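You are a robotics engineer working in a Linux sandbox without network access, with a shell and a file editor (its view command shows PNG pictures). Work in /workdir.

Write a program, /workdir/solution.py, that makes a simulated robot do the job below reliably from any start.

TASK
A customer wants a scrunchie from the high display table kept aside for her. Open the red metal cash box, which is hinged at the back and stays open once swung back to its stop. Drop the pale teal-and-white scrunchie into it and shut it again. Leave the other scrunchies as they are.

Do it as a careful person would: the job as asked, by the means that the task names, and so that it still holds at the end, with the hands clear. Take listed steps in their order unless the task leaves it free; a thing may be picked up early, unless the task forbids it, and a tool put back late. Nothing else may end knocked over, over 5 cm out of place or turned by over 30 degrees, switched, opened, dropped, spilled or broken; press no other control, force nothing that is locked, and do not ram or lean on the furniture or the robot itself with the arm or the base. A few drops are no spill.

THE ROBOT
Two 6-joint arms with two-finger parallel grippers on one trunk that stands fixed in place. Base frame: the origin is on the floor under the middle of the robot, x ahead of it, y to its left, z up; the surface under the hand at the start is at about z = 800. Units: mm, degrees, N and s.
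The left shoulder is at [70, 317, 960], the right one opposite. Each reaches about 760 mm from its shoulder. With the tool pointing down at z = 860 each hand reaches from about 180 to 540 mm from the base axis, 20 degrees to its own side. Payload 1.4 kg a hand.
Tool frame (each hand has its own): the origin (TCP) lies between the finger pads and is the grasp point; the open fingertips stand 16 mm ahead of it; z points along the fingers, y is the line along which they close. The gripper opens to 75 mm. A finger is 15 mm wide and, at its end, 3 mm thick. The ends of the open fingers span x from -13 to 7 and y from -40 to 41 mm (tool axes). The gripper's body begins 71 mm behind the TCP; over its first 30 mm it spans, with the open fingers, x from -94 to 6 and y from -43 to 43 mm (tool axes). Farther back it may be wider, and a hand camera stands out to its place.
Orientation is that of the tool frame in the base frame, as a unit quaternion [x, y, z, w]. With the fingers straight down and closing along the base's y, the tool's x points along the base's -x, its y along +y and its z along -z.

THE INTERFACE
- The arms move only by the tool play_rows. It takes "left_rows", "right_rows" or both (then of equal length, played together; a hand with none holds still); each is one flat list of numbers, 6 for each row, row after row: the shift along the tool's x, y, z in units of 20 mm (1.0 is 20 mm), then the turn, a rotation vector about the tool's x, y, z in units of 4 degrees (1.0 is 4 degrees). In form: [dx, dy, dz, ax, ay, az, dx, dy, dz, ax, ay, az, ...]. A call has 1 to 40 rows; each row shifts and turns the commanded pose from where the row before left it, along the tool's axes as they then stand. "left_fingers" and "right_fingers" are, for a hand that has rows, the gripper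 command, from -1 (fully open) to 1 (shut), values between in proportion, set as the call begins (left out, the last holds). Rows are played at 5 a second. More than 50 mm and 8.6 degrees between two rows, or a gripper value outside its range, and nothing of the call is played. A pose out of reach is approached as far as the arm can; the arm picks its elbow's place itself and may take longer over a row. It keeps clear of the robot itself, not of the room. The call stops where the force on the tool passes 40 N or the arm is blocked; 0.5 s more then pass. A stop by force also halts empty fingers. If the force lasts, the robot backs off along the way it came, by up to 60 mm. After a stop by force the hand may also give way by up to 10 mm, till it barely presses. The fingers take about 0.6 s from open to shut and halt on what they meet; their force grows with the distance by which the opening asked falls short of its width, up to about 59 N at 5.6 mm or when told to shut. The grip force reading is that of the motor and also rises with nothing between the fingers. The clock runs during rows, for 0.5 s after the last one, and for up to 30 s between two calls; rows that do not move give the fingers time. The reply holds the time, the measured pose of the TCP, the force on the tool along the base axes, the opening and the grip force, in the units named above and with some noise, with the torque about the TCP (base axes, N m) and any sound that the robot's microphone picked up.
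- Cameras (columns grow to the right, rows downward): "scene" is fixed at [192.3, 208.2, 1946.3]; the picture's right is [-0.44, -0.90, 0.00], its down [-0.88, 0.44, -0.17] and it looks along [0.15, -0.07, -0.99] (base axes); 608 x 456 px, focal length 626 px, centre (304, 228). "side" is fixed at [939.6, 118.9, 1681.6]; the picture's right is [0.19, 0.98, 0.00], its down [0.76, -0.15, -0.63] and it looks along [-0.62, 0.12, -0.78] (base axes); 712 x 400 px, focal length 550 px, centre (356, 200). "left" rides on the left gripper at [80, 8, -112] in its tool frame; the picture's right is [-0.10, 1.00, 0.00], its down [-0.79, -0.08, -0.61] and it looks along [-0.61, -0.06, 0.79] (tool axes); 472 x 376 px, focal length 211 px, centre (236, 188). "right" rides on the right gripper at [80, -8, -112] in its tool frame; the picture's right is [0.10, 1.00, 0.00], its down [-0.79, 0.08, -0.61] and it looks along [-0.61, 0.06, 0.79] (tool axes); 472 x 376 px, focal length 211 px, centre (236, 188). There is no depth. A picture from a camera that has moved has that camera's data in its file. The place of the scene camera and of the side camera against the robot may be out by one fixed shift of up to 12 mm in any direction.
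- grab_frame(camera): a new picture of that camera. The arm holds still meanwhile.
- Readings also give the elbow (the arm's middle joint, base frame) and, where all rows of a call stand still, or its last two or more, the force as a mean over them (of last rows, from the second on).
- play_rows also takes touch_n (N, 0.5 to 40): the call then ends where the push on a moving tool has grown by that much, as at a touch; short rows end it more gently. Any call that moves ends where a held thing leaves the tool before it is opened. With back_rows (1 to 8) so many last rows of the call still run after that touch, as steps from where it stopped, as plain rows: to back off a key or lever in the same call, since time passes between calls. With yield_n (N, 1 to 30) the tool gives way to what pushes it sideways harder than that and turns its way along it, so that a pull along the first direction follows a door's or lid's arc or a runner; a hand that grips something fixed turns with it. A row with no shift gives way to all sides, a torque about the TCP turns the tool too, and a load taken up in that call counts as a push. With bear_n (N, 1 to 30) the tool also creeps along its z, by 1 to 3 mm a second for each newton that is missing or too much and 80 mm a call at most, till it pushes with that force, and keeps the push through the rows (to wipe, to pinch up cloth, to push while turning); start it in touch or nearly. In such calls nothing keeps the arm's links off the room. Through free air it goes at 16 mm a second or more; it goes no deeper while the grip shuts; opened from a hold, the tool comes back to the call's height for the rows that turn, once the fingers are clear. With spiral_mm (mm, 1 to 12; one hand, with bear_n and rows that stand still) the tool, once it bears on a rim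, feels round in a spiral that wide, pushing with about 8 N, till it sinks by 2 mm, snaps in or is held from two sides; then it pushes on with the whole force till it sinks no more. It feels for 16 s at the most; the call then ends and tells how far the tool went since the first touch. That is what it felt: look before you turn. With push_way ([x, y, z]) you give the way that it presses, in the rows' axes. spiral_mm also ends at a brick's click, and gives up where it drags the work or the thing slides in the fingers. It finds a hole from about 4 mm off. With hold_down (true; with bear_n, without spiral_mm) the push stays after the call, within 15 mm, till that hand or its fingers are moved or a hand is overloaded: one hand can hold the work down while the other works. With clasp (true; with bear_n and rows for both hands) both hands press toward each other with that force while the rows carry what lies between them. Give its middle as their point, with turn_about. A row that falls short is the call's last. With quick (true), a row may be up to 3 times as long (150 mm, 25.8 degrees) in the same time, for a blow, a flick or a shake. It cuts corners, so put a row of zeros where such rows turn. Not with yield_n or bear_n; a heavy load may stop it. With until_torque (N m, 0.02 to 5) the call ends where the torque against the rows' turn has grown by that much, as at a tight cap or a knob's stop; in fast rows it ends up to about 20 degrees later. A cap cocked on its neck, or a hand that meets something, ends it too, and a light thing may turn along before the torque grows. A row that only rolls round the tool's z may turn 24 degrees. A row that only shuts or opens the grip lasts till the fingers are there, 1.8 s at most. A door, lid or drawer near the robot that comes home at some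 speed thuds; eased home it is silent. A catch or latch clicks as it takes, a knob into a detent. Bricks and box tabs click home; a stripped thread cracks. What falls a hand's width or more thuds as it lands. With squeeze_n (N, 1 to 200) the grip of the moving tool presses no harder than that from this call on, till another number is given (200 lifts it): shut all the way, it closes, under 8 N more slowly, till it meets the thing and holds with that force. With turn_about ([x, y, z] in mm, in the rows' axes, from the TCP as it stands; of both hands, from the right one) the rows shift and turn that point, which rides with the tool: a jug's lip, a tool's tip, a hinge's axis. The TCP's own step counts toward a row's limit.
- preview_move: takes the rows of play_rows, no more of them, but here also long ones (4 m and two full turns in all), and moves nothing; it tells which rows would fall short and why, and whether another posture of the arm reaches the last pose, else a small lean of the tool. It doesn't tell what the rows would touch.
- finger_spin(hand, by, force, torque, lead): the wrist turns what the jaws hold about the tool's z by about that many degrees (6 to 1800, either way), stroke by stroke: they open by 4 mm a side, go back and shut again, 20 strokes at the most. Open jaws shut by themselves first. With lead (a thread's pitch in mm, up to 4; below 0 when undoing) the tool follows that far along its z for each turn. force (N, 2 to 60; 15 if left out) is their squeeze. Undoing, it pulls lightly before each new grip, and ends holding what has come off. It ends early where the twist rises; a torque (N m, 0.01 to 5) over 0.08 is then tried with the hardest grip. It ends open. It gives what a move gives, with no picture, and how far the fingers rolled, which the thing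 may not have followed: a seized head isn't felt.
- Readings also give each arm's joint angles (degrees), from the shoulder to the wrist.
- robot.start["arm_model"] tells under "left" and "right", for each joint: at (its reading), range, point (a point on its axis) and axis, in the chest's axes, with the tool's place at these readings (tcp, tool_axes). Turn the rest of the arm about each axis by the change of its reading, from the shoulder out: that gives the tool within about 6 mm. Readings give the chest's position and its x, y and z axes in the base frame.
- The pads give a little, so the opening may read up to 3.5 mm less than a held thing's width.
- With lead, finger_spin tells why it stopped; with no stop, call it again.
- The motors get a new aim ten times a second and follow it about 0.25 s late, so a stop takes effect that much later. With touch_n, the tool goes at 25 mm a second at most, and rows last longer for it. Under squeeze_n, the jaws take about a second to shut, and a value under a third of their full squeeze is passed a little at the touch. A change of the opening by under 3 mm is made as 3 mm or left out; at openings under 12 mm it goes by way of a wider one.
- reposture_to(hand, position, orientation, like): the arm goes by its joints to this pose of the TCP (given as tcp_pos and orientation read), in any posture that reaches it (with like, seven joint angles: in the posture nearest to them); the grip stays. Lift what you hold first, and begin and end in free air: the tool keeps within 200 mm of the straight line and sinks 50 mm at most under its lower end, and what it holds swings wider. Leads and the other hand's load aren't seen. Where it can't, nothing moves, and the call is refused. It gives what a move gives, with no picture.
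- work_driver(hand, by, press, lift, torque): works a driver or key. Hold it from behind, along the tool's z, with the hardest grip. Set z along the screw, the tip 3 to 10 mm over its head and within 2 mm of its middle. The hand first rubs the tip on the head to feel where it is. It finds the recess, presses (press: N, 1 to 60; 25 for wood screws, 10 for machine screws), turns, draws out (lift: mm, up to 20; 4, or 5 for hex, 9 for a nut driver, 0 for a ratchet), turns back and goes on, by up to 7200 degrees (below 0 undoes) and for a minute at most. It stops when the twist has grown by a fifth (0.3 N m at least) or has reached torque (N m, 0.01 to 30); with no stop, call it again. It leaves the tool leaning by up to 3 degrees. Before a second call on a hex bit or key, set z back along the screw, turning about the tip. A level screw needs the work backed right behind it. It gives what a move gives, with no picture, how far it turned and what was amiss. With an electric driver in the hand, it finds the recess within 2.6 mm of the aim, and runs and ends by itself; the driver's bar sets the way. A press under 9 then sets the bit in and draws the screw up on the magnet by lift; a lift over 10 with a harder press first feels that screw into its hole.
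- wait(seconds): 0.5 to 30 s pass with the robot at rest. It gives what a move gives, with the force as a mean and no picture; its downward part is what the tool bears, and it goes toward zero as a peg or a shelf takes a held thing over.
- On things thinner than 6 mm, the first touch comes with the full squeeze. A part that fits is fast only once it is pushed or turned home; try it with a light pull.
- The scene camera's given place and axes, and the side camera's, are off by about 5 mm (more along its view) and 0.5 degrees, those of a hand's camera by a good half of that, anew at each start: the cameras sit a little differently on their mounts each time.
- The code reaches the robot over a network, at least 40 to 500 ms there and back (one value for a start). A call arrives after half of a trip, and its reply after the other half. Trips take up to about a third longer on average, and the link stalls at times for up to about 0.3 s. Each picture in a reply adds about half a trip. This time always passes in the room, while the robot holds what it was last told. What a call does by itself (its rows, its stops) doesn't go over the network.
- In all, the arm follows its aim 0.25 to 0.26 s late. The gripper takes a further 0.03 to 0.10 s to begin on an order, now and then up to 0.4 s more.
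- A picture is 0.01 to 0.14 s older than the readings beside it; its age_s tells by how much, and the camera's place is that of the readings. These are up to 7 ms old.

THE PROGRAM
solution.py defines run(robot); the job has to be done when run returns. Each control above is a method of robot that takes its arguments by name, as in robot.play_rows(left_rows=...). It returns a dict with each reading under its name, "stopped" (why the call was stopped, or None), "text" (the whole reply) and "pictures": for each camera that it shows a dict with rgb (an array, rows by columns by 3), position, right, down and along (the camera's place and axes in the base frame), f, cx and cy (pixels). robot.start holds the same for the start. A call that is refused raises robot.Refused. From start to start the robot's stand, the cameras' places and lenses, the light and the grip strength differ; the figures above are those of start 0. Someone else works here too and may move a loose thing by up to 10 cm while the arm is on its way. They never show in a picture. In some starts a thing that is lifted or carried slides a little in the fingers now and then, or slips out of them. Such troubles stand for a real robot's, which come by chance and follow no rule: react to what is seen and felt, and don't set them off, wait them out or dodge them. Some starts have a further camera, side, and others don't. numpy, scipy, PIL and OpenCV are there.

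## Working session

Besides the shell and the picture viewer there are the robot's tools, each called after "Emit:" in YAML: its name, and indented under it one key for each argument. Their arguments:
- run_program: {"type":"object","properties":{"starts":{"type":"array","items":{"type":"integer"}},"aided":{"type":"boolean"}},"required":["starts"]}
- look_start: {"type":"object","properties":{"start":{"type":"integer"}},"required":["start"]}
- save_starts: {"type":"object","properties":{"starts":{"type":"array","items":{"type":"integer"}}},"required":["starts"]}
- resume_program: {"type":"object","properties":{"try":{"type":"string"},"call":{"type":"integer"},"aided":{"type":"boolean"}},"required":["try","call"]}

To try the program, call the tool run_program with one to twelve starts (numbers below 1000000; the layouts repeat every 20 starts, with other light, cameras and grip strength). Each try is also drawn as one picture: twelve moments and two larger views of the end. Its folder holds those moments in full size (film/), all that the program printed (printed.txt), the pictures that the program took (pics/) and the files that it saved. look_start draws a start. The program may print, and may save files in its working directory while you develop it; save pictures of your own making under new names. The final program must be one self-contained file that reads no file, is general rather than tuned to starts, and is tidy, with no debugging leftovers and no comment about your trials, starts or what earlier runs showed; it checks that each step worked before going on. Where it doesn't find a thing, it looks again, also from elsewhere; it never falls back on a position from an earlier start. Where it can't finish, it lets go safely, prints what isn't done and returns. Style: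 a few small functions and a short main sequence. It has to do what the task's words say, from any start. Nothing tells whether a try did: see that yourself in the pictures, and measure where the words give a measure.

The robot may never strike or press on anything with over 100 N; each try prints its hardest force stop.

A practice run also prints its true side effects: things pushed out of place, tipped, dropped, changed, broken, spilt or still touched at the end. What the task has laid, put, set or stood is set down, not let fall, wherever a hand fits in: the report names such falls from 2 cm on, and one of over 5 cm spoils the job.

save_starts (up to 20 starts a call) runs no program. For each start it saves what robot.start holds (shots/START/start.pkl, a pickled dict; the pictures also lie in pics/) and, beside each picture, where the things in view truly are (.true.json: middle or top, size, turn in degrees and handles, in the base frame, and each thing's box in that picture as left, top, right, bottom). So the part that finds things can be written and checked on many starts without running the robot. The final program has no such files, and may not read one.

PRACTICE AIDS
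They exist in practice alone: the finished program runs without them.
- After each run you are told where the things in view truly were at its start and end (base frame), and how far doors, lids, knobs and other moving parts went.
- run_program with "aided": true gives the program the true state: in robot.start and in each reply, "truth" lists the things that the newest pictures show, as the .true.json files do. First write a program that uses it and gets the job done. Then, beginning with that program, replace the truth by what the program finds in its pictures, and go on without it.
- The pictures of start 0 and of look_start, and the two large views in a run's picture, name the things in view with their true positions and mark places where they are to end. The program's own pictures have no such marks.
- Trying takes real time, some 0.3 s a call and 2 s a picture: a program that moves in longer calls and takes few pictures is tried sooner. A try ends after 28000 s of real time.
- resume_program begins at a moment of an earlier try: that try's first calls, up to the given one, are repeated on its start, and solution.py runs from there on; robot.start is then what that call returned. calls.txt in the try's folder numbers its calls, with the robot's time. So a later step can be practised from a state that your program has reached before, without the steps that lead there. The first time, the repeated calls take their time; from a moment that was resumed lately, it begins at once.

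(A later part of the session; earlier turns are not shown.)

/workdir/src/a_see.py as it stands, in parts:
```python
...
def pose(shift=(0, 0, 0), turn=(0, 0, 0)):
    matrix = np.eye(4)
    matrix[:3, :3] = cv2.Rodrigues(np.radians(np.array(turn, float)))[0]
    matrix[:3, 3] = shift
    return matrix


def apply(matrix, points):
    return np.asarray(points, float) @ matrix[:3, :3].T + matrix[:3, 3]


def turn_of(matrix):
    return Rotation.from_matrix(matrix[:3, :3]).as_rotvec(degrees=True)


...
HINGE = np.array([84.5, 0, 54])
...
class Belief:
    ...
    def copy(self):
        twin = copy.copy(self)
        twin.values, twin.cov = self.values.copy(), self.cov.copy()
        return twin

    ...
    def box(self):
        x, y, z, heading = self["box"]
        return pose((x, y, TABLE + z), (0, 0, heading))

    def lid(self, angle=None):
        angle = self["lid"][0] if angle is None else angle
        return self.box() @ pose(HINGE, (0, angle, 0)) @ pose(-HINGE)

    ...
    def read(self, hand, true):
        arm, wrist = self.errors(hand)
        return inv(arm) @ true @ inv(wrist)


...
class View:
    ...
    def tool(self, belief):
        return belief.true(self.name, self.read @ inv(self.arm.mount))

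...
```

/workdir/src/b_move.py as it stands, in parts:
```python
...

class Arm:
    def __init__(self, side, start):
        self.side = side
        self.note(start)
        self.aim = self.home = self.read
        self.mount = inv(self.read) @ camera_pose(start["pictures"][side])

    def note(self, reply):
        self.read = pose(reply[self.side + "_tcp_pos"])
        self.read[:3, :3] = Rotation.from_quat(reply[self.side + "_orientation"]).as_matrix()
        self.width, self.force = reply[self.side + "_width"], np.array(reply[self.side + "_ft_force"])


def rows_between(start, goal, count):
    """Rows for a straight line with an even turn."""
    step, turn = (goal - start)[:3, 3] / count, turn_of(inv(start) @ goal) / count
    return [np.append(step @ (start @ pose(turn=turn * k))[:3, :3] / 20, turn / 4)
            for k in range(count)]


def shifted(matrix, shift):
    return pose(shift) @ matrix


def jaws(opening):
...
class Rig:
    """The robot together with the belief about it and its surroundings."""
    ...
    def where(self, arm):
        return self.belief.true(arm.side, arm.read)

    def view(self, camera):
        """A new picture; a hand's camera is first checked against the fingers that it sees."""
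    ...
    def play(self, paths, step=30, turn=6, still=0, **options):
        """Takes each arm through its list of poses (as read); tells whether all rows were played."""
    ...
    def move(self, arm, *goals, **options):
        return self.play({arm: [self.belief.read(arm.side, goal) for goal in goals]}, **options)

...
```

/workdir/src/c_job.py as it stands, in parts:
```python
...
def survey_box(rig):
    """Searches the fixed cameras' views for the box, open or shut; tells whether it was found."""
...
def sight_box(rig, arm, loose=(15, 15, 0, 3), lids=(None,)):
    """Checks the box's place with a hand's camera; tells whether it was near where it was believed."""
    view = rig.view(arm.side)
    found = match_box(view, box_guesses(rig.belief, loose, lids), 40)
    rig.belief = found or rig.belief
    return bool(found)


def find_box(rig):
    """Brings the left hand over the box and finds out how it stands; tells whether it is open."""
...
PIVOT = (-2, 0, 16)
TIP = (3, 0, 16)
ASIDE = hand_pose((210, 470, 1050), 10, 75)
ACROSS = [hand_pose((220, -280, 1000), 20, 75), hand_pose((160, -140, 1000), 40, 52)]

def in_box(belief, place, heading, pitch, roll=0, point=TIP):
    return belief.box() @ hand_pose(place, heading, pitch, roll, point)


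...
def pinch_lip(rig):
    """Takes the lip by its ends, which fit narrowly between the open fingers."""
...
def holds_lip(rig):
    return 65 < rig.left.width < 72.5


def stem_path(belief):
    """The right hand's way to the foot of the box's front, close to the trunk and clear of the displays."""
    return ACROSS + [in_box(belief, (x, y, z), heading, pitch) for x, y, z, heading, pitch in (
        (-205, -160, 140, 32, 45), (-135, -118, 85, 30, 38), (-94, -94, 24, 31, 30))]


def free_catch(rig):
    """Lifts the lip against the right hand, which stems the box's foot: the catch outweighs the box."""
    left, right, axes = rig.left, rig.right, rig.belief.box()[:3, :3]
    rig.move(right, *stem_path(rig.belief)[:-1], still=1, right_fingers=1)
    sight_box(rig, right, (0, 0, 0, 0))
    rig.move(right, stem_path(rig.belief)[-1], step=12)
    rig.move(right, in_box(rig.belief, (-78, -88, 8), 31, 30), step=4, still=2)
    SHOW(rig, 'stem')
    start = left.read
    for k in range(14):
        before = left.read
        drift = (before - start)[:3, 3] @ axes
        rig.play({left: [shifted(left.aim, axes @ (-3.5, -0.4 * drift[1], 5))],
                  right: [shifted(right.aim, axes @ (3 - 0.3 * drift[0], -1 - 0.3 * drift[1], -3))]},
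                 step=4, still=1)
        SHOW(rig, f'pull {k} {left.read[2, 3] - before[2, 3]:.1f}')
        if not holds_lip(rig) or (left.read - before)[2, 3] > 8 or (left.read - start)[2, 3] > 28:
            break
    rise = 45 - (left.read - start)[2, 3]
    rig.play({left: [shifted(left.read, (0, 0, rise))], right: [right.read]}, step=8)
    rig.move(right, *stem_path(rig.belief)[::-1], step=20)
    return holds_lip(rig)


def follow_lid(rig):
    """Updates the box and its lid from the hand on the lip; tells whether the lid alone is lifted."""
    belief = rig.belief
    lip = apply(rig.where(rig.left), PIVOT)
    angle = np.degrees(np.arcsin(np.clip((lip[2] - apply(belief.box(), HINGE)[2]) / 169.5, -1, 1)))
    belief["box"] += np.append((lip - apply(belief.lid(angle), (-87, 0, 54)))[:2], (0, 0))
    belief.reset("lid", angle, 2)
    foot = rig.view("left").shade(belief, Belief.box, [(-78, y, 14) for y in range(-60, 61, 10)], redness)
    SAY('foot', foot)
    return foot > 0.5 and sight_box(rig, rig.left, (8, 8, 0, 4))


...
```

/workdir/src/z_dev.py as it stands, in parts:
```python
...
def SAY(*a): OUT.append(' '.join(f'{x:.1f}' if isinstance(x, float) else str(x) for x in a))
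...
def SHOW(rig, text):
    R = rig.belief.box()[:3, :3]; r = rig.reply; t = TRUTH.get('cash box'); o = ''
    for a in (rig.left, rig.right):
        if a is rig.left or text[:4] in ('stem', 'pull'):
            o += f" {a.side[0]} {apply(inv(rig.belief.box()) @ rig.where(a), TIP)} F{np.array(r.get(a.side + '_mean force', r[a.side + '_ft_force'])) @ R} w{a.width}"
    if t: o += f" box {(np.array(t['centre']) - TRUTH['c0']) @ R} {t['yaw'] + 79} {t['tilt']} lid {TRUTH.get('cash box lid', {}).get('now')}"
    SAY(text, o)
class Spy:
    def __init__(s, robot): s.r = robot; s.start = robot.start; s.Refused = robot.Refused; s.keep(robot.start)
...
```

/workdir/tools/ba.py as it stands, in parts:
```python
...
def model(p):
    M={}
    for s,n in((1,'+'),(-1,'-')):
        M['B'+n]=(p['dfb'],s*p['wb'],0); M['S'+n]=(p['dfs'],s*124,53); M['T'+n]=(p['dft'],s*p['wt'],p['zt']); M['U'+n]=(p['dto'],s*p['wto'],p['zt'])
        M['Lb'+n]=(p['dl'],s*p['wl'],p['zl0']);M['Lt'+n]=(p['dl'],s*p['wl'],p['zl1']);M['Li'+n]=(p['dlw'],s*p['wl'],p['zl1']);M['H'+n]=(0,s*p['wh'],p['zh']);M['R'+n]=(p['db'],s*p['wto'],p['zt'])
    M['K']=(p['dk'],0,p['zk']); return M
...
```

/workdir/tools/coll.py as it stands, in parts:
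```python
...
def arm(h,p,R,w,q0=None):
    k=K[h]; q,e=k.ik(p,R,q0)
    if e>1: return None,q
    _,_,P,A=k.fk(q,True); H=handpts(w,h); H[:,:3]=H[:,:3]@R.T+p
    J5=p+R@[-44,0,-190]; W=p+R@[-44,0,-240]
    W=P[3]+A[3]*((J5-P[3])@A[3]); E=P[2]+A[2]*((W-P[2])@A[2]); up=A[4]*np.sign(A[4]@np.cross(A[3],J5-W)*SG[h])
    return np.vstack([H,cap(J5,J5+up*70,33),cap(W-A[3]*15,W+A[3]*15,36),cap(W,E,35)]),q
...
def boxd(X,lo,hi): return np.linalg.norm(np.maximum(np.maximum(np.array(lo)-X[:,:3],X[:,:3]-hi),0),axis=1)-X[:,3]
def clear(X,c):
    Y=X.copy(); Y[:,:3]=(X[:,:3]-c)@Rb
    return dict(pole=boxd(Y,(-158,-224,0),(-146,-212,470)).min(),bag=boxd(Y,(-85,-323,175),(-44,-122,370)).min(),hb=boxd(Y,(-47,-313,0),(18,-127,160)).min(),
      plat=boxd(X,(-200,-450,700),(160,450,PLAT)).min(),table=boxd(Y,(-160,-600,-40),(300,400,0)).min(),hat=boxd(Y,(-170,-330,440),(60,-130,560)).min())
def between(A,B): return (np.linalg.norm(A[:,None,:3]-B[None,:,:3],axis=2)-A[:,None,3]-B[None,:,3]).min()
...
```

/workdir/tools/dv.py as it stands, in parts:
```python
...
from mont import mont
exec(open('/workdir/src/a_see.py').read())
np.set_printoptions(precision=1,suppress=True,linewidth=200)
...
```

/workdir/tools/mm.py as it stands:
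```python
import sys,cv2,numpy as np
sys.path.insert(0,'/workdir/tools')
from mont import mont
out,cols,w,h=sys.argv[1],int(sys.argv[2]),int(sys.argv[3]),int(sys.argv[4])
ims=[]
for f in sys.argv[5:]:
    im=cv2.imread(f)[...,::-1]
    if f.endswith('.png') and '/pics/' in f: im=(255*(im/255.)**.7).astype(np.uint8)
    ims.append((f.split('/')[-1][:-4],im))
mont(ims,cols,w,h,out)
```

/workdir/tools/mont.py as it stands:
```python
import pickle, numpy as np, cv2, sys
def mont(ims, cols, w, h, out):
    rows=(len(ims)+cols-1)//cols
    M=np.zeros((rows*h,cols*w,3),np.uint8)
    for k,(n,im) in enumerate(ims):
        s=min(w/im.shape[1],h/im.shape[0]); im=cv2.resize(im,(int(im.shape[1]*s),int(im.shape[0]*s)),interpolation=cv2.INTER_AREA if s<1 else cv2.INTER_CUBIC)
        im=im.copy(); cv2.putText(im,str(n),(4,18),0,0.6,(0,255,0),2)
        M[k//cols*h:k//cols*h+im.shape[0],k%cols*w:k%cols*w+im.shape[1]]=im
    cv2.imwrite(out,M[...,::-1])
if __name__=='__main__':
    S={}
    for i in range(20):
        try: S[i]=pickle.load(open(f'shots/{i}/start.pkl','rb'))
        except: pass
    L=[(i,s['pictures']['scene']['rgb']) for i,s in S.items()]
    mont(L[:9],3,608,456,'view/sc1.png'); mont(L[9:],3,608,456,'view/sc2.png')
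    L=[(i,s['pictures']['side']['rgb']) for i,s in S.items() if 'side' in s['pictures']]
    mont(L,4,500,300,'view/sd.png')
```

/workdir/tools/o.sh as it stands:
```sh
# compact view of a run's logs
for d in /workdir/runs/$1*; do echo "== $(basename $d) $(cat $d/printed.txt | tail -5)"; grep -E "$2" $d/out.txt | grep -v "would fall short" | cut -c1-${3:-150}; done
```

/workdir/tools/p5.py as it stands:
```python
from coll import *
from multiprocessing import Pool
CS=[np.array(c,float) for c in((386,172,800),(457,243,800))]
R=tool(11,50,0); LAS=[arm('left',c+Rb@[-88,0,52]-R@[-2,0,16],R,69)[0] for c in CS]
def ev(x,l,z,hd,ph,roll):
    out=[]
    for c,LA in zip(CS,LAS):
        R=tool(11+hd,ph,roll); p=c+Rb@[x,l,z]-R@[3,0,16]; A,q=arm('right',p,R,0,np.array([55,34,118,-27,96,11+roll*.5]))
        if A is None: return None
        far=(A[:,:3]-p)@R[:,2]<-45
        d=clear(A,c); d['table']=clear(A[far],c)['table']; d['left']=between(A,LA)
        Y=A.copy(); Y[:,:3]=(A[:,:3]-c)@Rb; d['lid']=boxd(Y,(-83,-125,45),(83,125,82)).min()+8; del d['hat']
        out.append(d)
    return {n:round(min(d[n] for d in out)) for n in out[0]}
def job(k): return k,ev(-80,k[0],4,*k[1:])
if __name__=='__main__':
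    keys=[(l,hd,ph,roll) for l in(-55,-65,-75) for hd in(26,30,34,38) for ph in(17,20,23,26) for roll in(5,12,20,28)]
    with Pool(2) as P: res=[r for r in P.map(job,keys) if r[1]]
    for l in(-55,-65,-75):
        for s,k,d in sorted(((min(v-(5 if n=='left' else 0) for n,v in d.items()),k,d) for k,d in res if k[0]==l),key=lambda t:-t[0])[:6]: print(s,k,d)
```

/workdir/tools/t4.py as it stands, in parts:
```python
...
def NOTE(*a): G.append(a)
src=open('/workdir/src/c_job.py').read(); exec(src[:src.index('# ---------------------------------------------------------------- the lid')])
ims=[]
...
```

```bash
cd /workdir/tools; cat > p6.py <<'E'
from p5 import *
def path(W):
    W=np.array(W,float); m={}
    for a,b in zip(W,W[1:]):
        r=[ev(*(a+(b-a)*t)) for t in np.linspace(0,1,5)]
        print(b,{n:min(d[n] for d in r) for n in r[0]} if all(r) else r)
path([(-205,-160,140,32,45,0),(-135,-112,80,32,34,12),(-98,-80,28,34,22,22),(-80,-66,4,34,20,22)])
path([(-205,-160,140,32,45,0),(-135,-118,75,32,33,10),(-98,-84,26,34,22,20),(-80,-66,4,34,20,22)])
E
python3 p6.py
cd /workdir; python3 - <<'E'
import re
p='src/b_move.py'; s=open(p).read()
s=s.replace('''class Arm:
    def __init__(self, side, start):
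        self.side = side
        self.note(start)
''','''class Arm:
    STIFFNESS = (80, 80, 80, 80, 10, 10, 10)  # of each joint, in N m per radian

    def __init__(self, side, start):
        self.side, self.model, self.chest = side, start["arm_model"][side], pose(start["chest position"])
        self.note(start)
''')
s=s.replace('''np.array(reply[self.side + "_ft_force"])
''','''np.array(reply[self.side + "_ft_force"])
        self.angles = np.array(reply[self.side + "_joint angles"])

    def strain(self, force, torque=(0, 0, 0)):
        """What to put before the command so that the soft joints exert this force and torque."""
        chain, strain = self.chest, np.eye(4)
        for point, axis, turn, stiffness in zip(self.model["point"], self.model["axis"],
                                                self.angles - self.model["at"], self.STIFFNESS):
            at, along = apply(chain, point), chain[:3, :3] @ axis
            load = along @ (np.cross(self.read[:3, 3] - at, force) / 1000 + torque)
            strain = strain @ turn_about(at, along * np.degrees(load / stiffness))
            chain = chain @ turn_about(point, np.multiply(axis, turn))
        return strain
''')
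open(p,'w').write(s)
p='src/a_see.py'; s=open(p).read()
s=s.replace('''def turn_of(''','''def turn_about(point, turn):
    return pose(point, turn) @ pose(np.negative(point))


def turn_of(''')
s=s.replace("self.box() @ pose(HINGE, (0, angle, 0)) @ pose(-HINGE)","self.box() @ turn_about(HINGE, (0, angle, 0))")
open(p,'w').write(s)
p='src/c_job.py'; s=open(p).read()
a=s.index('def stem_path'); b=s.index('def follow_lid')
s=s[:a]+'''def stem_path(belief):
    """The right hand's way to the foot of the box's front, close to the trunk and clear of the displays."""
    return ACROSS + [in_box(belief, (x, y, z), *angles) for x, y, z, *angles in (
        (-205, -160, 140, 32, 45, 0), (-135, -115, 78, 32, 33, 10), (-98, -82, 26, 34, 22, 20))]


def stem_box(rig):
    """Sets the right hand's fingertips against the foot of the box's front."""
    right = rig.right
    rig.move(right, *stem_path(rig.belief)[:-1], still=1, right_fingers=1)
    sight_box(rig, right, (0, 0, 0, 0))
    rig.move(right, stem_path(rig.belief)[-1], step=12, still=1)
    lead = stem_path(rig.belief)[-1] @ inv(rig.where(right))
    SAY('lead', (stem_path(rig.belief)[-1] - rig.where(right))[:3, 3], turn_of(lead))
    rig.move(right, lead @ in_box(rig.belief, (-79, -STEM, 6), 34, 20, 22), step=5, still=2)
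    SHOW(rig, 'stem')


def free_catch(rig):
    """Lifts the lip against the right hand, which holds the box down by friction: the catch outweighs the box."""
    left, right, axes = rig.left, rig.right, rig.belief.box()[:3, :3]
    stem_box(rig)
    start, calm = left.read, {arm: arm.aim for arm in (left, right)}
    for lift in range(6, 31, 3):
        pull, hold = 0.8 * lift, 0.65 * lift
        twist = axes @ (-0.6 * hold, 0, -pull) * STEM / 1000
        rig.play({left: [left.strain(axes @ (-pull, 0, lift), twist) @ calm[left]],
                  right: [right.strain(axes @ (pull, 0, -hold)) @ calm[right]]}, step=5, turn=2, still=1)
        SHOW(rig, f'pull {lift}')
        if not holds_lip(rig) or (left.read - start)[2, 3] > 14:
            break
    rig.play({left: [shifted(calm[left], (0, 0, 45))], right: [right.read]}, step=8)
    SHOW(rig, f'pull end')
    rig.move(right, *stem_path(rig.belief)[::-1], step=20)
    return holds_lip(rig)


'''+s[b:]
s=s.replace("TIP = (3, 0, 16)\n","TIP = (3, 0, 16)\nSTEM = 66\n")
open(p,'w').write(s)
p='src/z_dev.py'; s=open(p).read()
s=s.replace('''w{a.width}"
''','''w{a.width}"
            if text[:4] in ('stem', 'pull'):
                z = (inv(rig.belief.box()) @ rig.where(a))[:3, 2]; o += f" M{np.round(np.array(r[a.side + '_moment']) @ R * 10).astype(int)} h{np.degrees(np.arctan2(z[1], z[0])):.0f}p{-np.degrees(np.arcsin(z[2])):.0f}"
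''')
open(p,'w').write(s)
E
cat > src/x_exp.py <<'E'


def run(robot):
    rig = Rig(robot)
    rig.belief["box"], rig.belief["scrunchie"] = (400, 150, 0, 0), (400, 300, 930)
    survey_box(rig)
    rig.view("right")
    rig.move(rig.left, ASIDE)
    find_box(rig)
    if pinch_lip(rig) and free_catch(rig):
        follow_lid(rig)
        SHOW(rig, 'end')
E
cat mkx.sh; sh mkx.sh
```

```text
[-135. -112.   80.   32.   34.   12.] {'pole': 20, 'bag': 43, 'hb': 87, 'plat': -9, 'table': 112, 'left': 39, 'lid': 62}
[-98. -80.  28.  34.  22.  22.] {'pole': 24, 'bag': 33, 'hb': 58, 'plat': -16, 'table': 43, 'left': 35, 'lid': 24}
[-80. -66.   4.  34.  20.  22.] {'pole': 27, 'bag': 46, 'hb': 43, 'plat': 2, 'table': 16, 'left': 25, 'lid': 16}
[-135. -118.   75.   32.   33.   10.] {'pole': 18, 'bag': 45, 'hb': 87, 'plat': -16, 'table': 107, 'left': 45, 'lid': 61}
[-98. -84.  26.  34.  22.  20.] {'pole': 19, 'bag': 35, 'hb': 58, 'plat': -16, 'table': 41, 'left': 38, 'lid': 24}
[-80. -66.   4.  34.  20.  22.] {'pole': 25, 'bag': 47, 'hb': 43, 'plat': 5, 'table': 16, 'left': 25, 'lid': 16}
cd /workdir/src; cat a_see.py b_move.py c_job.py x_exp.py z_dev.py > ../solution.py; python3 -c "import ast;ast.parse(open('../solution.py').read())"
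```

```bash
cd /workdir/tools; cat > p6.py <<'E'
from p5 import *
def path(W):
    W=np.array(W,float); m={}
    for a,b in zip(W,W[1:]):
        r=[ev(*(a+(b-a)*t)) for t in np.linspace(0,1,4)]
        print(b,{n:min(d[n] for d in r) for n in r[0]} if all(r) else r)
    print()
path([(-205,-160,140,32,45,0),(-135,-118,85,30,38,0),(-94,-94,24,31,30,0)])
path([(-205,-160,140,32,45,0),(-135,-118,85,30,38,0),(-96,-88,28,34,27,10),(-80,-68,4,35,21,20)])
path([(-205,-160,140,32,45,0),(-135,-118,85,30,38,0),(-94,-82,26,35,25,14),(-80,-68,4,35,21,20)])
E
python3 p6.py; cd ..; python3 - <<'E'
import sys; sys.path.insert(0,'tools')
from common import *
import json
j=json.load(open('/workdir/start0/pics/000_side.json')); print(j)
E
```

```text
[-135. -118.   85.   30.   38.    0.] {'pole': 26, 'bag': 42, 'hb': 87, 'plat': 7, 'table': 125, 'left': 30, 'lid': 65}
[-94. -94.  24.  31.  30.   0.] {'pole': 27, 'bag': 25, 'hb': 53, 'plat': -2, 'table': 53, 'left': 22, 'lid': 21}

[-135. -118.   85.   30.   38.    0.] {'pole': 26, 'bag': 42, 'hb': 87, 'plat': 7, 'table': 125, 'left': 30, 'lid': 65}
[-96. -88.  28.  34.  27.  10.] {'pole': 27, 'bag': 25, 'hb': 53, 'plat': -5, 'table': 52, 'left': 30, 'lid': 22}
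[-80. -68.   4.  35.  21.  20.] {'pole': 26, 'bag': 30, 'hb': 40, 'plat': 16, 'table': 18, 'left': 24, 'lid': 15}

[-135. -118.   85.   30.   38.    0.] {'pole': 26, 'bag': 42, 'hb': 87, 'plat': 7, 'table': 125, 'left': 30, 'lid': 65}
[-94. -82.  26.  35.  25.  14.] {'pole': 27, 'bag': 25, 'hb': 51, 'plat': -5, 'table': 47, 'left': 29, 'lid': 20}
[-80. -68.   4.  35.  21.  20.] {'pole': 26, 'bag': 36, 'hb': 40, 'plat': 15, 'table': 18, 'left': 24, 'lid': 15}

{'position': [939.6, 118.9, 1681.6], 'right': [0.188, 0.9822, 0.0], 'down': [0.7632, -0.1461, -0.6294], 'along': [-0.6182, 0.1183, -0.7771], 'f': 549.5, 'cx': 356.0, 'cy': 200.0, 'age_s': 0.098}
```

```bash
cd /workdir; ls runs/023_start3/film runs/023_start3/pics | head -60 | tr '\n' ' '; python3 tools/mm.py view/a.png 2 640 480 runs/023_start3/film/05_*.png runs/023_start3/pics/02*_right.png runs/024_start6/pics/01[5-9]_right.png runs/024_start6/pics/000_right.png
```

```text
runs/023_start3/film: 00_0s.png 01_4s.png 02_18s.png 03_40s.png 04_51s.png 05_67s.png 06_79s.png 07_84s.png 08_97s.png 09_117s.png 10_135s.png 11_147s.png  runs/023_start3/pics: 000_left.json 000_left.png 000_right.json 000_right.png 000_scene.json 000_scene.png 000_side.json 000_side.png 001_scene.json 001_scene.png 002_side.json 002_side.png 003_scene.json 003_scene.png 004_side.json 004_side.png 005_right.json 005_right.png 009_left.json 009_left.png 011_left.json 011_left.png 014_left.json 014_left.png 016_left.json 016_left.png 019_left.json 019_left.png 021_left.json 021_left.png 027_right.json 027_right.png 038_left.json 038_left.png 039_left.json 039_left.png 048_left.json 048_left.png 051_scene.json 051_scene.png 052_side.json 052_side.png 055_left.json 055_left.png 058_left.json 
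```

View /workdir/view/a.png

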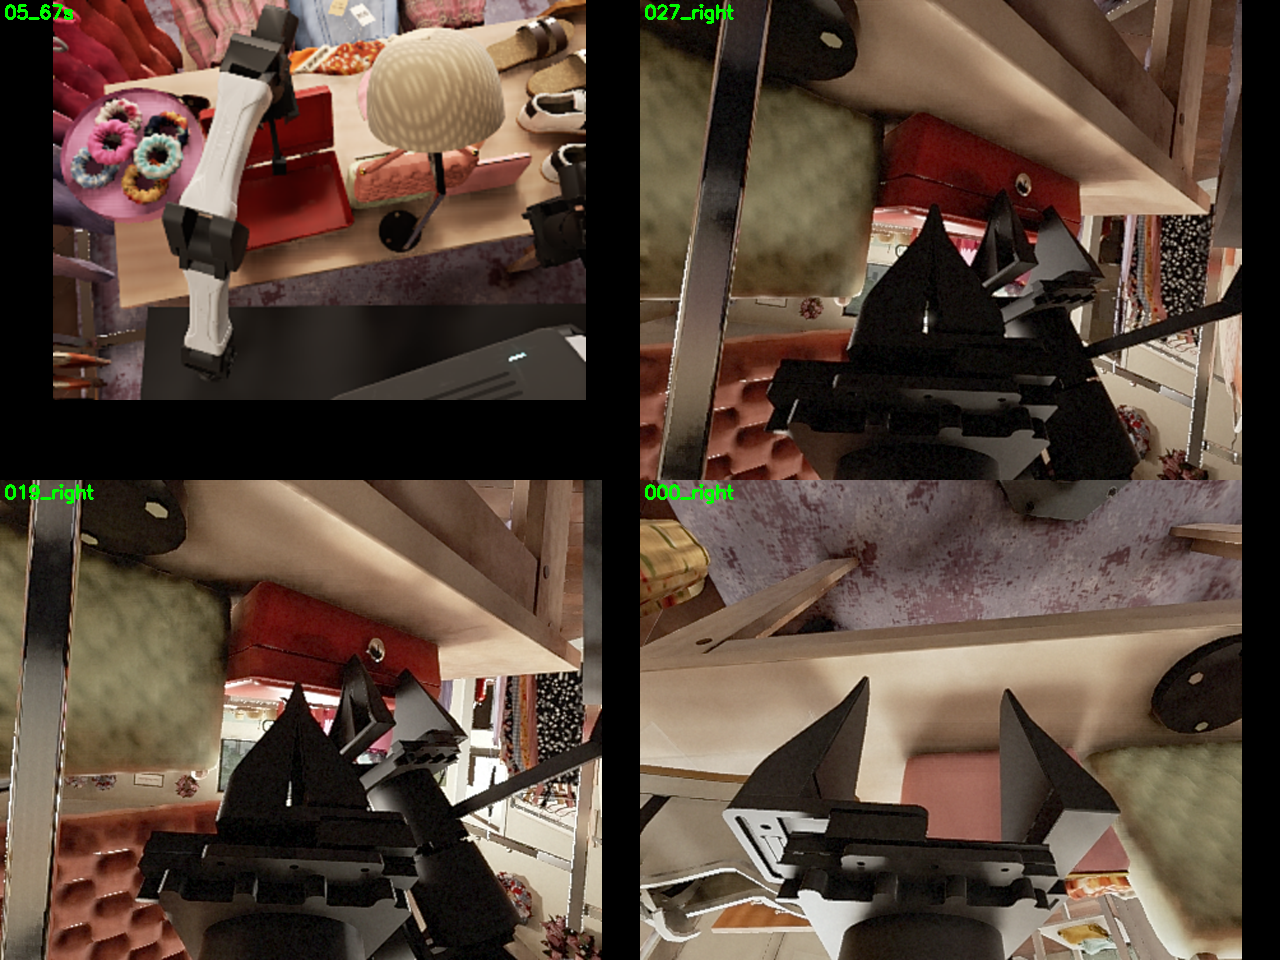

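```bash
cd /workdir; sed -i 's/(-205, -160, 140, 32, 45, 0), (-135, -115, 78, 32, 33, 10), (-98, -82, 26, 34, 22, 20))/(-205, -160, 140, 32, 45, 0), (-135, -118, 85, 30, 38, 0), (-94, -82, 26, 35, 25, 14))/; s/(-79, -STEM, 6), 34, 20, 22)/(-79, -STEM, 6), 35, 21, 20)/; s/STEM = 66/STEM = 68/' src/c_job.py; sh mkx.sh
```

```text
(no output)
```

Emit:
run_program:
  starts: [1,5,6]
  aided: true

```text
start 1: the program ran to its end; ended at 54 s after 25 calls; force stops 0; side effects: none; picture: runs/025_start1/film.png
truly, at the start (base frame, mm): scrunchie middle [497.0, 473.0, 971.0], turned -10.0 degrees; cash box middle [457.0, 243.0, 826.0], turned -79.0 degrees; shoe riser middle [515.0, -407.0, 828.0], turned 100.0 degrees; sneaker middle [516.0, -412.0, 904.0], turned 94.0 degrees; zip pouch middle [503.0, -165.0, 857.0], turned 100.0 degrees; sneaker middle [656.0, -400.0, 848.0], turned 92.0 degrees; scrunchie middle [458.0, 502.0, 943.0], turned -110.0 degrees; scrunchie middle [489.0, 601.0, 943.0], turned -160.0 degrees; sweater on a hanger middle [156.0, 942.0, 941.0], turned 86.0 degrees; sweater on a hanger middle [111.0, 945.0, 941.0], turned 86.0 degrees; quilted handbag middle [484.0, 25.0, 880.0], turned 100.0 degrees; sweater on a hanger middle [65.0, 949.0, 941.0], turned 86.0 degrees; visor middle [689.0, -121.0, 836.0], turned 96.0 degrees; woven shoulder bag middle [436.0, 11.0, 1072.0], turned 100.0 degrees; pedestal tray middle [521.0, 534.0, 873.0], turned 100.0 degrees; scrunchie middle [526.0, 563.0, 971.0], turned -60.0 degrees
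truly, at the end (base frame, mm): scrunchie middle [497.0, 473.0, 971.0], turned -10.0 degrees; cash box middle [495.0, 250.0, 827.0], turned -67.0 degrees; cash box lid middle [493.0, 249.0, 876.0], turned to -0.0 degrees (shut 0.0, open 105.0); quilted handbag middle [494.0, 13.0, 880.0], turned 98.0 degrees; woven shoulder bag middle [436.0, 11.0, 1072.0], turned 100.0 degrees; scrunchie middle [458.0, 502.0, 943.0], turned -110.0 degrees; scrunchie middle [558.0, 469.0, 943.0], turned 100.0 degrees; zip pouch middle [504.0, -170.0, 857.0], turned 100.0 degrees; pedestal tray middle [521.0, 534.0, 873.0], turned 100.0 degrees; sneaker middle [516.0, -412.0, 904.0], turned 94.0 degrees; shoe riser middle [515.0, -407.0, 828.0], turned 100.0 degrees; scrunchie middle [526.0, 563.0, 971.0], turned -60.0 degrees; scrunchie middle [489.0, 601.0, 943.0], turned -160.0 degrees; scrunchie middle [585.0, 565.0, 943.0], turned 150.0 degrees; sunglasses middle [633.0, 490.0, 826.0], turned 82.0 degrees; trucker cap middle [485.0, 47.0, 1292.0], turned 110.0 degrees
truly, parts that move: cash box lid turns from 0 (shut) to 105 (open) degrees: -0 at the start, -0 to 0.2 on the way, -0 at the end

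start 5: the program ran to its end; ended at 50 s after 23 calls; force stops 0; side effects: none; picture: runs/025_start5/film.png
truly, at the start (base frame, mm): scrunchie middle [461.0, 438.0, 971.0], turned -10.0 degrees; cash box middle [422.0, 208.0, 826.0], turned -79.0 degrees; zip pouch middle [467.0, -201.0, 857.0], turned 100.0 degrees; shoe riser middle [479.0, -443.0, 828.0], turned 100.0 degrees; sneaker middle [480.0, -448.0, 904.0], turned 94.0 degrees; scrunchie middle [423.0, 467.0, 943.0], turned -110.0 degrees; scrunchie middle [454.0, 566.0, 943.0], turned -160.0 degrees; quilted handbag middle [449.0, -10.0, 880.0], turned 100.0 degrees; woven shoulder bag middle [401.0, -24.0, 1072.0], turned 100.0 degrees; pedestal tray middle [486.0, 498.0, 873.0], turned 100.0 degrees; scrunchie middle [491.0, 528.0, 971.0], turned -60.0 degrees; sneaker middle [620.0, -436.0, 848.0], turned 92.0 degrees; visor middle [654.0, -157.0, 836.0], turned 96.0 degrees; sweater on a hanger middle [121.0, 907.0, 941.0], turned 86.0 degrees; scrunchie middle [523.0, 434.0, 943.0], turned 100.0 degrees; sweater on a hanger middle [75.0, 910.0, 941.0], turned 86.0 degrees
truly, at the end (base frame, mm): scrunchie middle [461.0, 438.0, 971.0], turned -10.0 degrees; cash box middle [465.0, 211.0, 827.0], turned -70.0 degrees; cash box lid middle [463.0, 210.0, 876.0], turned to -0.0 degrees (shut 0.0, open 105.0); quilted handbag middle [456.0, -23.0, 880.0], turned 100.0 degrees; woven shoulder bag middle [401.0, -24.0, 1072.0], turned 100.0 degrees; zip pouch middle [469.0, -205.0, 857.0], turned 100.0 degrees; scrunchie middle [423.0, 467.0, 943.0], turned -110.0 degrees; scrunchie middle [523.0, 434.0, 943.0], turned 100.0 degrees; sneaker middle [480.0, -448.0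, 904.0], turned 94.0 degrees; shoe riser middle [479.0, -443.0, 828.0], turned 100.0 degrees; pedestal tray middle [486.0, 498.0, 873.0], turned 100.0 degrees; scrunchie middle [491.0, 528.0, 971.0], turned -60.0 degrees; scrunchie middle [454.0, 566.0, 943.0], turned -160.0 degrees; scrunchie middle [550.0, 530.0, 943.0], turned 150.0 degrees; sunglasses middle [598.0, 454.0, 826.0], turned 82.0 degrees; trucker cap middle [450.0, 12.0, 1292.0], turned 110.0 degrees
truly, parts that move: cash box lid turns from 0 (shut) to 105 (open) degrees: -0 at the start, -0 to 0.2 on the way, -0 at the end

start 6: the program ran to its end; ended at 49 s after 22 calls; force stops 0; side effects: none; picture: runs/025_start6/film.png
truly, at the start (base frame, mm): scrunchie middle [426.0, 403.0, 971.0], turned -10.0 degrees; cash box middle [386.0, 172.0, 826.0], turned -79.0 degrees; zip pouch middle [432.0, -236.0, 857.0], turned 100.0 degrees; shoe riser middle [444.0, -478.0, 828.0], turned 100.0 degrees; sneaker middle [445.0, -483.0, 904.0], turned 94.0 degrees; scrunchie middle [387.0, 432.0, 943.0], turned -110.0 degrees; scrunchie middle [418.0, 531.0, 943.0], turned -160.0 degrees; quilted handbag middle [414.0, -46.0, 880.0], turned 100.0 degrees; woven shoulder bag middle [365.0, -59.0, 1072.0], turned 100.0 degrees; pedestal tray middle [451.0, 463.0, 873.0], turned 100.0 degrees; scrunchie middle [456.0, 492.0, 971.0], turned -60.0 degrees; visor middle [618.0, -192.0, 836.0], turned 96.0 degrees; sneaker middle [585.0, -471.0, 848.0], turned 92.0 degrees; sweater on a hanger middle [85.0, 871.0, 941.0], turned 86.0 degrees; scrunchie middle [488.0, 398.0, 943.0], turned 100.0 degrees; scrunchie middle [514.0, 495.0, 943.0], turned 150.0 degrees
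truly, at the end (base frame, mm): scrunchie middle [426.0, 403.0, 971.0], turned -10.0 degrees; cash box middle [418.0, 181.0, 827.0], turned -68.0 degrees; cash box lid middle [416.0, 180.0, 876.0], turned to -0.0 degrees (shut 0.0, open 105.0); quilted handbag middle [421.0, -54.0, 880.0], turned 99.0 degrees; woven shoulder bag middle [372.0, -67.0, 1072.0], turned 102.0 degrees; zip pouch middle [432.0, -236.0, 857.0], turned 100.0 degrees; scrunchie middle [387.0, 432.0, 943.0], turned -110.0 degrees; scrunchie middle [488.0, 398.0, 943.0], turned 100.0 degrees; sneaker middle [445.0, -483.0, 904.0], turned 94.0 degrees; shoe riser middle [444.0, -478.0, 828.0], turned 100.0 degrees; pedestal tray middle [451.0, 463.0, 873.0], turned 100.0 degrees; scrunchie middle [456.0, 492.0, 971.0], turned -60.0 degrees; scrunchie middle [418.0, 531.0, 943.0], turned -160.0 degrees; scrunchie middle [514.0, 495.0, 943.0], turned 150.0 degrees; sunglasses middle [563.0, 419.0, 826.0], turned 82.0 degrees; trucker cap middle [414.0, -24.0, 1292.0], turned 110.0 degrees
truly, parts that move: cash box lid turns from 0 (shut) to 105 (open) degrees: -0 at the start, -0 to 0.1 on the way, -0 at the end
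```

```bash
cd /workdir; sh tools/o.sh 025 'stem|pull|pinch|slide|foot|!|lead|end' 230
```

```text
== 025_start1 
pinch 69.8 [-89.8  -1.7  53. ]
lead [ 1.7  1.3 -2.1] [0.2 0.4 0. ]
stem  l [-92.9  -1.5  50. ] F[-6.8  1.5  1.9] w69.8 M[-2 -1  0] h-0p53 r [-87.3 -66.4   0.2] F[-4.9 -3.   3.3] w0.0 M[-1 -1 -1] h36p23 box [1.1 0.8 1. ] 0.0 0 lid -0.0
pull 6  l [-93.   -2.9  49.9] F[-0.3  0.5 -3.4] w69.8 M[2 2 3] h-1p53 r [-84.6 -67.1  -1. ] F[-8.2 -1.7  5. ] w0.0 M[0 0 0] h36p23 box [2.3 1.7 1. ] 0.0 0 lid 0.0
pull 9  l [-92.   -3.4  50.4] F[ 3.5  0.5 -4.7] w69.8 M[3 3 4] h-1p52 r [-83.2 -68.5  -1.2] F[-8.9 -1.9  5.7] w0.0 M[1 0 0] h36p22 box [3.3 1.5 1. ] 0.0 0 lid 0.1
pull 12  l [-89.5  -3.5  51.6] F[ 6.3 -1.2 -7.5] w69.8 M[4 3 6] h-2p52 r [-80.2 -70.4  -1.7] F[-11.   -2.3   6.5] w0.0 M[1 0 1] h35p22 box [6.4 2.  1. ] 0.0 1 lid 0.1
pull 15  l [-87.3  -4.7  53.6] F[  9.1   1.2 -10.4] w69.8 M[3 4 7] h-2p52 r [-77.3 -72.8  -2.2] F[-12.5  -1.6   9. ] w0.0 M[ 2 -1  1] h35p22 box [8.4 1.7 2. ] 0.0 1 lid 0.1
pull 18  l [-83.9  -6.6  57.3] F[ 12.5  -0.9 -12.6] w69.8 M[3 3 9] h-2p51 r [-73.4 -75.4  -2.3] F[-14.1  -1.3  10.8] w0.0 M[ 2 -1  1] h34p22 box [11.2  0.2  4. ] 1.0 2 lid 0.2
pull 21  l [-82.9  -7.7  57.9] F[ 14.4   0.3 -14.4] w69.8 M[2 4 8] h-3p50 r [-71.5 -76.1  -2.7] F[-15.8  -1.2  12.4] w0.0 M[ 2 -1  1] h33p22 box [12.2  0.1  4. ] 1.0 3 lid 0.2
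  ! 23 stopped in row 3 (left hand): the held thing left the tool; the commanded pose is now the measured o
pull 24  l [-106.6  -32.2   65.9] F[-0.7  0.5  0.7] w0.0 M[0 0 0] h-16p54 r [ -25.5 -121.6    1.6] F[0.4 0.6 0.3] w0.0 M[1 0 0] h20p19 box [38.6  0.8  1. ] 12.0 0 lid -0.0
pull end  l [-82.9  -2.4  94.2] F[ 0.4  0.5 -3. ] w0.0 M[ 0  0 -1] h-1p51 r [ -25.4 -121.9    1.6] F[-0.6 -0.   0. ] w0.0 M[1 0 0] h20p19 box [38.6  0.8  1. ] 12.0 0 lid -0.0
== 025_start5 
pinch 69.7 [-87.9   0.2  52.4]
lead [4.8 2.7 1.1] [ 0.6 -0.3 -0.7]
stem  l [-87.3   1.1  49.6] F[-1.4  0.9  0.3] w69.7 M[1 1 1] h1p52 r [-90.8 -54.    9.4] F[-8.1 -3.2  5.6] w0.0 M[ 0 -2 -1] h39p21 box [4.7 3.2 1. ] 0.0 0 lid 0.0
pull 6  l [-86.   -1.7  50.5] F[ 1.8  0.5 -3.9] w69.7 M[3 3 4] h0p51 r [-87.2 -56.8   8.6] F[-9.  -1.6  5.6] w0.0 M[1 0 1] h38p21 box [6.7 2.8 1. ] 1.0 0 lid 0.1
pull 9  l [-82.9  -2.6  52.6] F[ 5.8  0.5 -8. ] w69.5 M[2 2 6] h-0p51 r [-83.9 -59.4   8.2] F[-10.4  -1.7   7. ] w0.0 M[ 2 -1  1] h37p21 box [9.8 3.2 2. ] 1.0 1 lid 0.1
pull 12  l [-80.   -5.3  55.2] F[ 8.5  0.9 -9.3] w69.7 M[2 4 6] h-1p50 r [-80.5 -62.7   7.7] F[-12.1  -1.    8.2] w0.0 M[1 0 1] h36p20 box [12.5  1.6  3. ] 1.0 1 lid 0.1
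pull 15  l [-77.1  -7.7  58.3] F[ 10.7   1.6 -12. ] w69.7 M[1 2 7] h-1p49 r [-77.6 -65.1   7.4] F[-13.1  -1.7  10.1] w0.0 M[ 1 -1  1] h35p20 box [15.1 -0.9  5. ] 2.0 2 lid 0.2
  ! 21 heard: click
  ! 21 stopped in row 4 (left hand): the held thing left the tool; the commanded pose is now the measured o
pull 18  l [-92.5 -39.6  69.6] F[-0.1  0.1 -0.1] w0.0 M[0 0 0] h-15p51 r [-41.8 -98.4  12.8] F[ 0.   0.2 -0.3] w0.0 M[ 1 -1  0] h25p18 box [42.8 -5.3  1. ] 9.0 0 lid -0.0
pull end  l [-83.6  -4.1  94.8] F[-2.7  0.8 -2.1] w0.0 M[-1  1  0] h-0p51 r [-41.6 -99.3  12. ] F[-0.9  0.3  0. ] w0.0 M[ 1 -1  1] h25p18 box [42.8 -5.3  1. ] 9.0 0 lid -0.0
== 025_start6 
pinch 69.6 [-87.7   1.2  54.1]
lead [8.4 3.9 5. ] [ 1.5 -1.2 -0.8]
stem  l [-82.1   3.2  51.1] F[0.5 0.6 0.2] w69.6 M[3 1 2] h2p50 r [-87.6 -62.4   4.7] F[-9.6 -4.6  5.7] w0.0 M[ 0 -3 -2] h37p21 box [11.6  6.8  1. ] 2.0 0 lid 0.0
pull 6  l [-82.    1.8  51.4] F[ 5.   1.7 -4.1] w69.6 M[2 2 6] h1p50 r [-85.3 -63.2   3.2] F[-10.7  -2.2   6.2] w0.0 M[ 1 -1  0] h37p21 box [12.6  6.6  1. ] 2.0 0 lid 0.1
pull 9  l [-81.2   0.9  52.1] F[ 6.9  1.7 -5.4] w69.6 M[3 2 6] h1p50 r [-84.3 -64.3   2.7] F[-11.   -1.2   7.4] w0.0 M[0 0 1] h37p21 box [13.6  6.4  1. ] 2.0 0 lid 0.1
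pull 12  l [-78.4  -2.7  55.5] F[ 9.1  0.9 -9.5] w69.8 M[3 3 7] h1p49 r [-80.2 -66.4   2.7] F[-12.1   0.6   7.9] w0.0 M[1 0 0] h36p21 box [15.3  5.   2. ] 3.0 1 lid 0.1
  ! 20 stopped in row 4 (left hand): the held thing left the tool; the commanded pose is now the measured o
pull 15  l [-91.5 -30.6  65.7] F[0.  0.6 0.6] w0.0 M[0 0 0] h-12p51 r [-52.1 -92.2   5.7] F[-0.4  0.4 -0.7] w0.0 M[ 1 -1  1] h27p20 box [33.2  2.4  1. ] 11.0 0 lid -0.0
pull end  l [-82.4  -3.7  94.6] F[-1.3 -0.  -1.1] w0.0 M[-1  0  0] h-1p51 r [-52.1 -92.4   5.5] F[0.1 0.7 0.1] w0.0 M[1 0 1] h27p20 box [33.2  2.4  1. ] 11.0 0 lid -0.0
```

```bash
cd /workdir; grep -hE "servo|pushed|pinch" runs/025_start*/out.txt | cut -c1-100; python3 - <<'E'
import cv2,numpy as np,glob
a=cv2.imread('/workdir/runs/025_start6/pics/000_side.png'); b=cv2.imread('/workdir/runs/025_start6/pics/000_scene.png')
g=lambda x:(255*(x/255.)**.5).astype(np.uint8)
o=np.zeros((456,712+608,3),np.uint8); o[:400,:712]=g(a); o[:,712:]=g(b); cv2.imwrite('view/a.png',o)
E
```

```text
servo [ 2.7 -0.4 -0.3] [0. 0. 0.]
pushed [-90.1   0.   52.8]
pinch 69.8 [-89.8  -1.7  53. ]
servo [ 4.5 -0.6  1.7] [0. 0. 0.]
pushed [-87.8   1.5  52.1]
pinch 69.7 [-87.9   0.2  52.4]
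servo [ 3.1 -0.9  1.7] [0. 0. 0.]
pushed [-87.7   0.6  54.1]
pinch 69.6 [-87.7   1.2  54.1]
```

View /workdir/view/a.png

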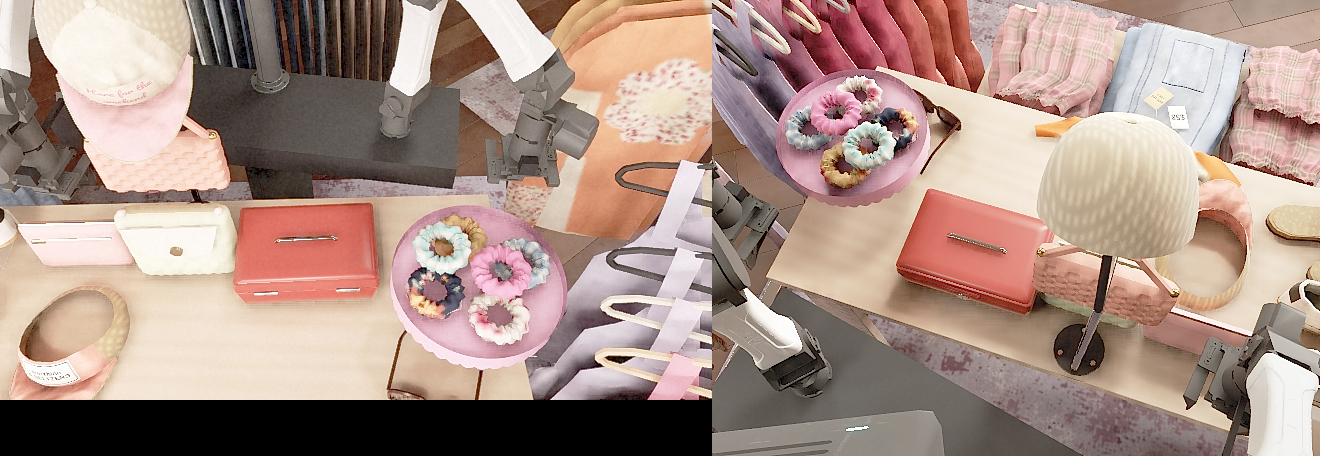

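```bash
cd /workdir; python3 - <<'E'
import json,numpy as np
np.set_printoptions(precision=0,suppress=True)
def ray(f,u,v):
    j=json.load(open(f)); d=np.array(j['along'])+np.array(j['right'])*(u-j['cx'])/j['f']+np.array(j['down'])*(v-j['cy'])/j['f']; return np.array(j['position']),d
S='runs/025_start6/pics/000_side.json'; C='runs/025_start6/pics/000_scene.json'
def tri(a,b):
    (p,d),(q,e)=a,b; t=np.linalg.lstsq(np.c_[d,-e],q-p,rcond=None)[0]; return p+t[0]*d,q+t[1]*e
print(tri(ray(S,456,168),ray(C,783-712,287)))
for z in(780,800,850,880):
    o=[]
    for f,u,v in((S,456,168),(S,230,146),(S,395,133),(S,268,86),(C,783-712,287),(C,1060-712,450)):
        p,d=ray(f,u,v); o.append(p+d*(z-p[2])/d[2])
    print(z,*o)
E
```

```text
(array([159., 426., 860.]), array([160., 422., 859.]))
780 [ 88. 435. 780.] [ 95. -76. 780.] [  1. 291. 780.] [-116.  -39.  780.] [169. 463. 780.] [ 159. -123.  780.]
800 [106. 433. 800.] [113. -68. 800.] [ 21. 292. 800.] [-94. -31. 800.] [167. 452. 800.] [ 157. -122.  800.]
850 [150. 427. 850.] [156. -46. 850.] [ 70. 294. 850.] [-39. -11. 850.] [161. 427. 850.] [ 152. -121.  850.]
880 [177. 423. 880.] [183. -32. 880.] [ 99. 295. 880.] [ -5.   1. 880.] [158. 412. 880.] [ 149. -120.  880.]
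```

```bash
cd /workdir/tools; sed -i 's/boxd(X,(-200,-450,700),(160,450,PLAT))/boxd(X,(-200,-425,795),(159,425,857))/' coll.py; cat > p7.py <<'E'
from coll import *
from multiprocessing import Pool
from scipy.optimize import minimize
CS=[np.array(c,float) for c in((386,172,800),(457,243,800))]
R=tool(11,48,0); LAS=[arm('left',c+Rb@[-87,0,51]-R@[-2,0,16],R,69)[0] for c in CS]
def ev(x,l,z,hd,ph,roll,lay=(0,1)):
    out=[]
    for i in lay:
        c,LA=CS[i],LAS[i]
        R=tool(11+hd,ph,roll); p=c+Rb@[x,l,z]-R@[3,0,16]; A,q=arm('right',p,R,0,np.array([55,44,110,-40,96,11+roll*.9]))
        if A is None: return None
        far=(A[:,:3]-p)@R[:,2]<-45
        d=clear(A,c); d['table']=clear(A[far],c)['table']+4; d['left']=between(A,LA)
        Y=A.copy(); Y[:,:3]=(A[:,:3]-c)@Rb; d['lid']=boxd(Y,(-83,-125,45),(83,125,82)).min()+8
        d['wall']=boxd(Y[far],(-80,-125,0),(83,125,82)).min()+4; del d['hat']
        out.append(d)
    return {n:round(min(d[n] for d in out),1) for n in out[0]}
def job(k):
    l,lay,x0=k
    f=lambda v:-min((ev(-80,l,4,*v,lay) or {0:-99}).values())
    r=minimize(f,x0,method='Nelder-Mead',options=dict(maxfev=70,initial_simplex=np.r_[[x0],x0+np.diag([6,4,12])]))
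    return l,lay,round(-r.fun),r.x.round(),{n:round(v) for n,v in (ev(-80,l,4,*r.x,lay) or {}).items()}
if __name__=='__main__':
    keys=[(l,lay,np.array(x0,float)) for l in(0,-20,-40) for lay in((0,),(0,1)) for x0 in((40,15,25),(42,22,-80),(40,22,70))]
    with Pool(2) as P:
        for r in P.map(job,keys): print(*r)
E
time python3 p7.py
```

```text
0 (0,) 0 [45. 13. 20.] {'pole': 32, 'bag': 75, 'hb': 43, 'plat': 16, 'table': 13, 'left': 0, 'lid': 11, 'wall': 10}
0 (0,) 4 [ 46.  20. -64.] {'pole': 48, 'bag': 117, 'hb': 58, 'plat': 4, 'table': 5, 'left': 4, 'lid': 33, 'wall': 35}
0 (0,) -4 [48. 24. 60.] {'pole': -2, 'bag': 31, 'hb': 9, 'plat': 1, 'table': 12, 'left': -2, 'lid': 0, 'wall': -4}
0 (0, 1) 0 [45. 13. 20.] {'pole': 32, 'bag': 75, 'hb': 43, 'plat': 16, 'table': 13, 'left': 0, 'lid': 11, 'wall': 10}
0 (0, 1) 4 [ 46.  20. -64.] {'pole': 48, 'bag': 115, 'hb': 58, 'plat': 4, 'table': 5, 'left': 4, 'lid': 33, 'wall': 35}
0 (0, 1) -4 [48. 24. 60.] {'pole': -2, 'bag': 30, 'hb': 9, 'plat': 1, 'table': 12, 'left': -2, 'lid': 0, 'wall': -4}
-20 (0,) 8 [38. 15. 39.] {'pole': 38, 'bag': 68, 'hb': 36, 'plat': 13, 'table': 8, 'left': 8, 'lid': 8, 'wall': 8}
-20 (0,) 11 [ 56.  27. -92.] {'pole': 45, 'bag': 84, 'hb': 14, 'plat': 21, 'table': 11, 'left': 11, 'lid': 25, 'wall': 26}
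-20 (0,) -1 [45. 26. 48.] {'pole': 3, 'bag': 36, 'hb': 11, 'plat': 7, 'table': 21, 'left': 7, 'lid': 1, 'wall': -1}
-20 (0, 1) 8 [38. 15. 39.] {'pole': 38, 'bag': 68, 'hb': 36, 'plat': 13, 'table': 8, 'left': 8, 'lid': 8, 'wall': 8}
-20 (0, 1) 11 [ 56.  27. -92.] {'pole': 45, 'bag': 84, 'hb': 14, 'plat': 21, 'table': 11, 'left': 11, 'lid': 25, 'wall': 26}
-20 (0, 1) -1 [45. 26. 48.] {'pole': 3, 'bag': 35, 'hb': 11, 'plat': 7, 'table': 21, 'left': 7, 'lid': 1, 'wall': -1}
-40 (0,) 14 [35. 17. 31.] {'pole': 41, 'bag': 63, 'hb': 41, 'plat': 17, 'table': 15, 'left': 14, 'lid': 15, 'wall': 14}
-40 (0,) 16 [ 52.  31. -98.] {'pole': 48, 'bag': 68, 'hb': 18, 'plat': 25, 'table': 16, 'left': 16, 'lid': 26, 'wall': 32}
-40 (0,) 2 [43. 27. 48.] {'pole': 5, 'bag': 40, 'hb': 15, 'plat': 7, 'table': 22, 'left': 19, 'lid': 6, 'wall': 2}
-40 (0, 1) 14 [35. 17. 31.] {'pole': 41, 'bag': 63, 'hb': 41, 'plat': 17, 'table': 15, 'left': 14, 'lid': 15, 'wall': 14}
-40 (0, 1) 16 [ 52.  31. -98.] {'pole': 48, 'bag': 68, 'hb': 18, 'plat': 25, 'table': 16, 'left': 16, 'lid': 26, 'wall': 32}
-40 (0, 1) 2 [43. 27. 48.] {'pole': 5, 'bag': 39, 'hb': 15, 'plat': 7, 'table': 22, 'left': 19, 'lid': 6, 'wall': 2}
real	1m9.274s
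user	1m49.320s
sys	0m7.512s
```

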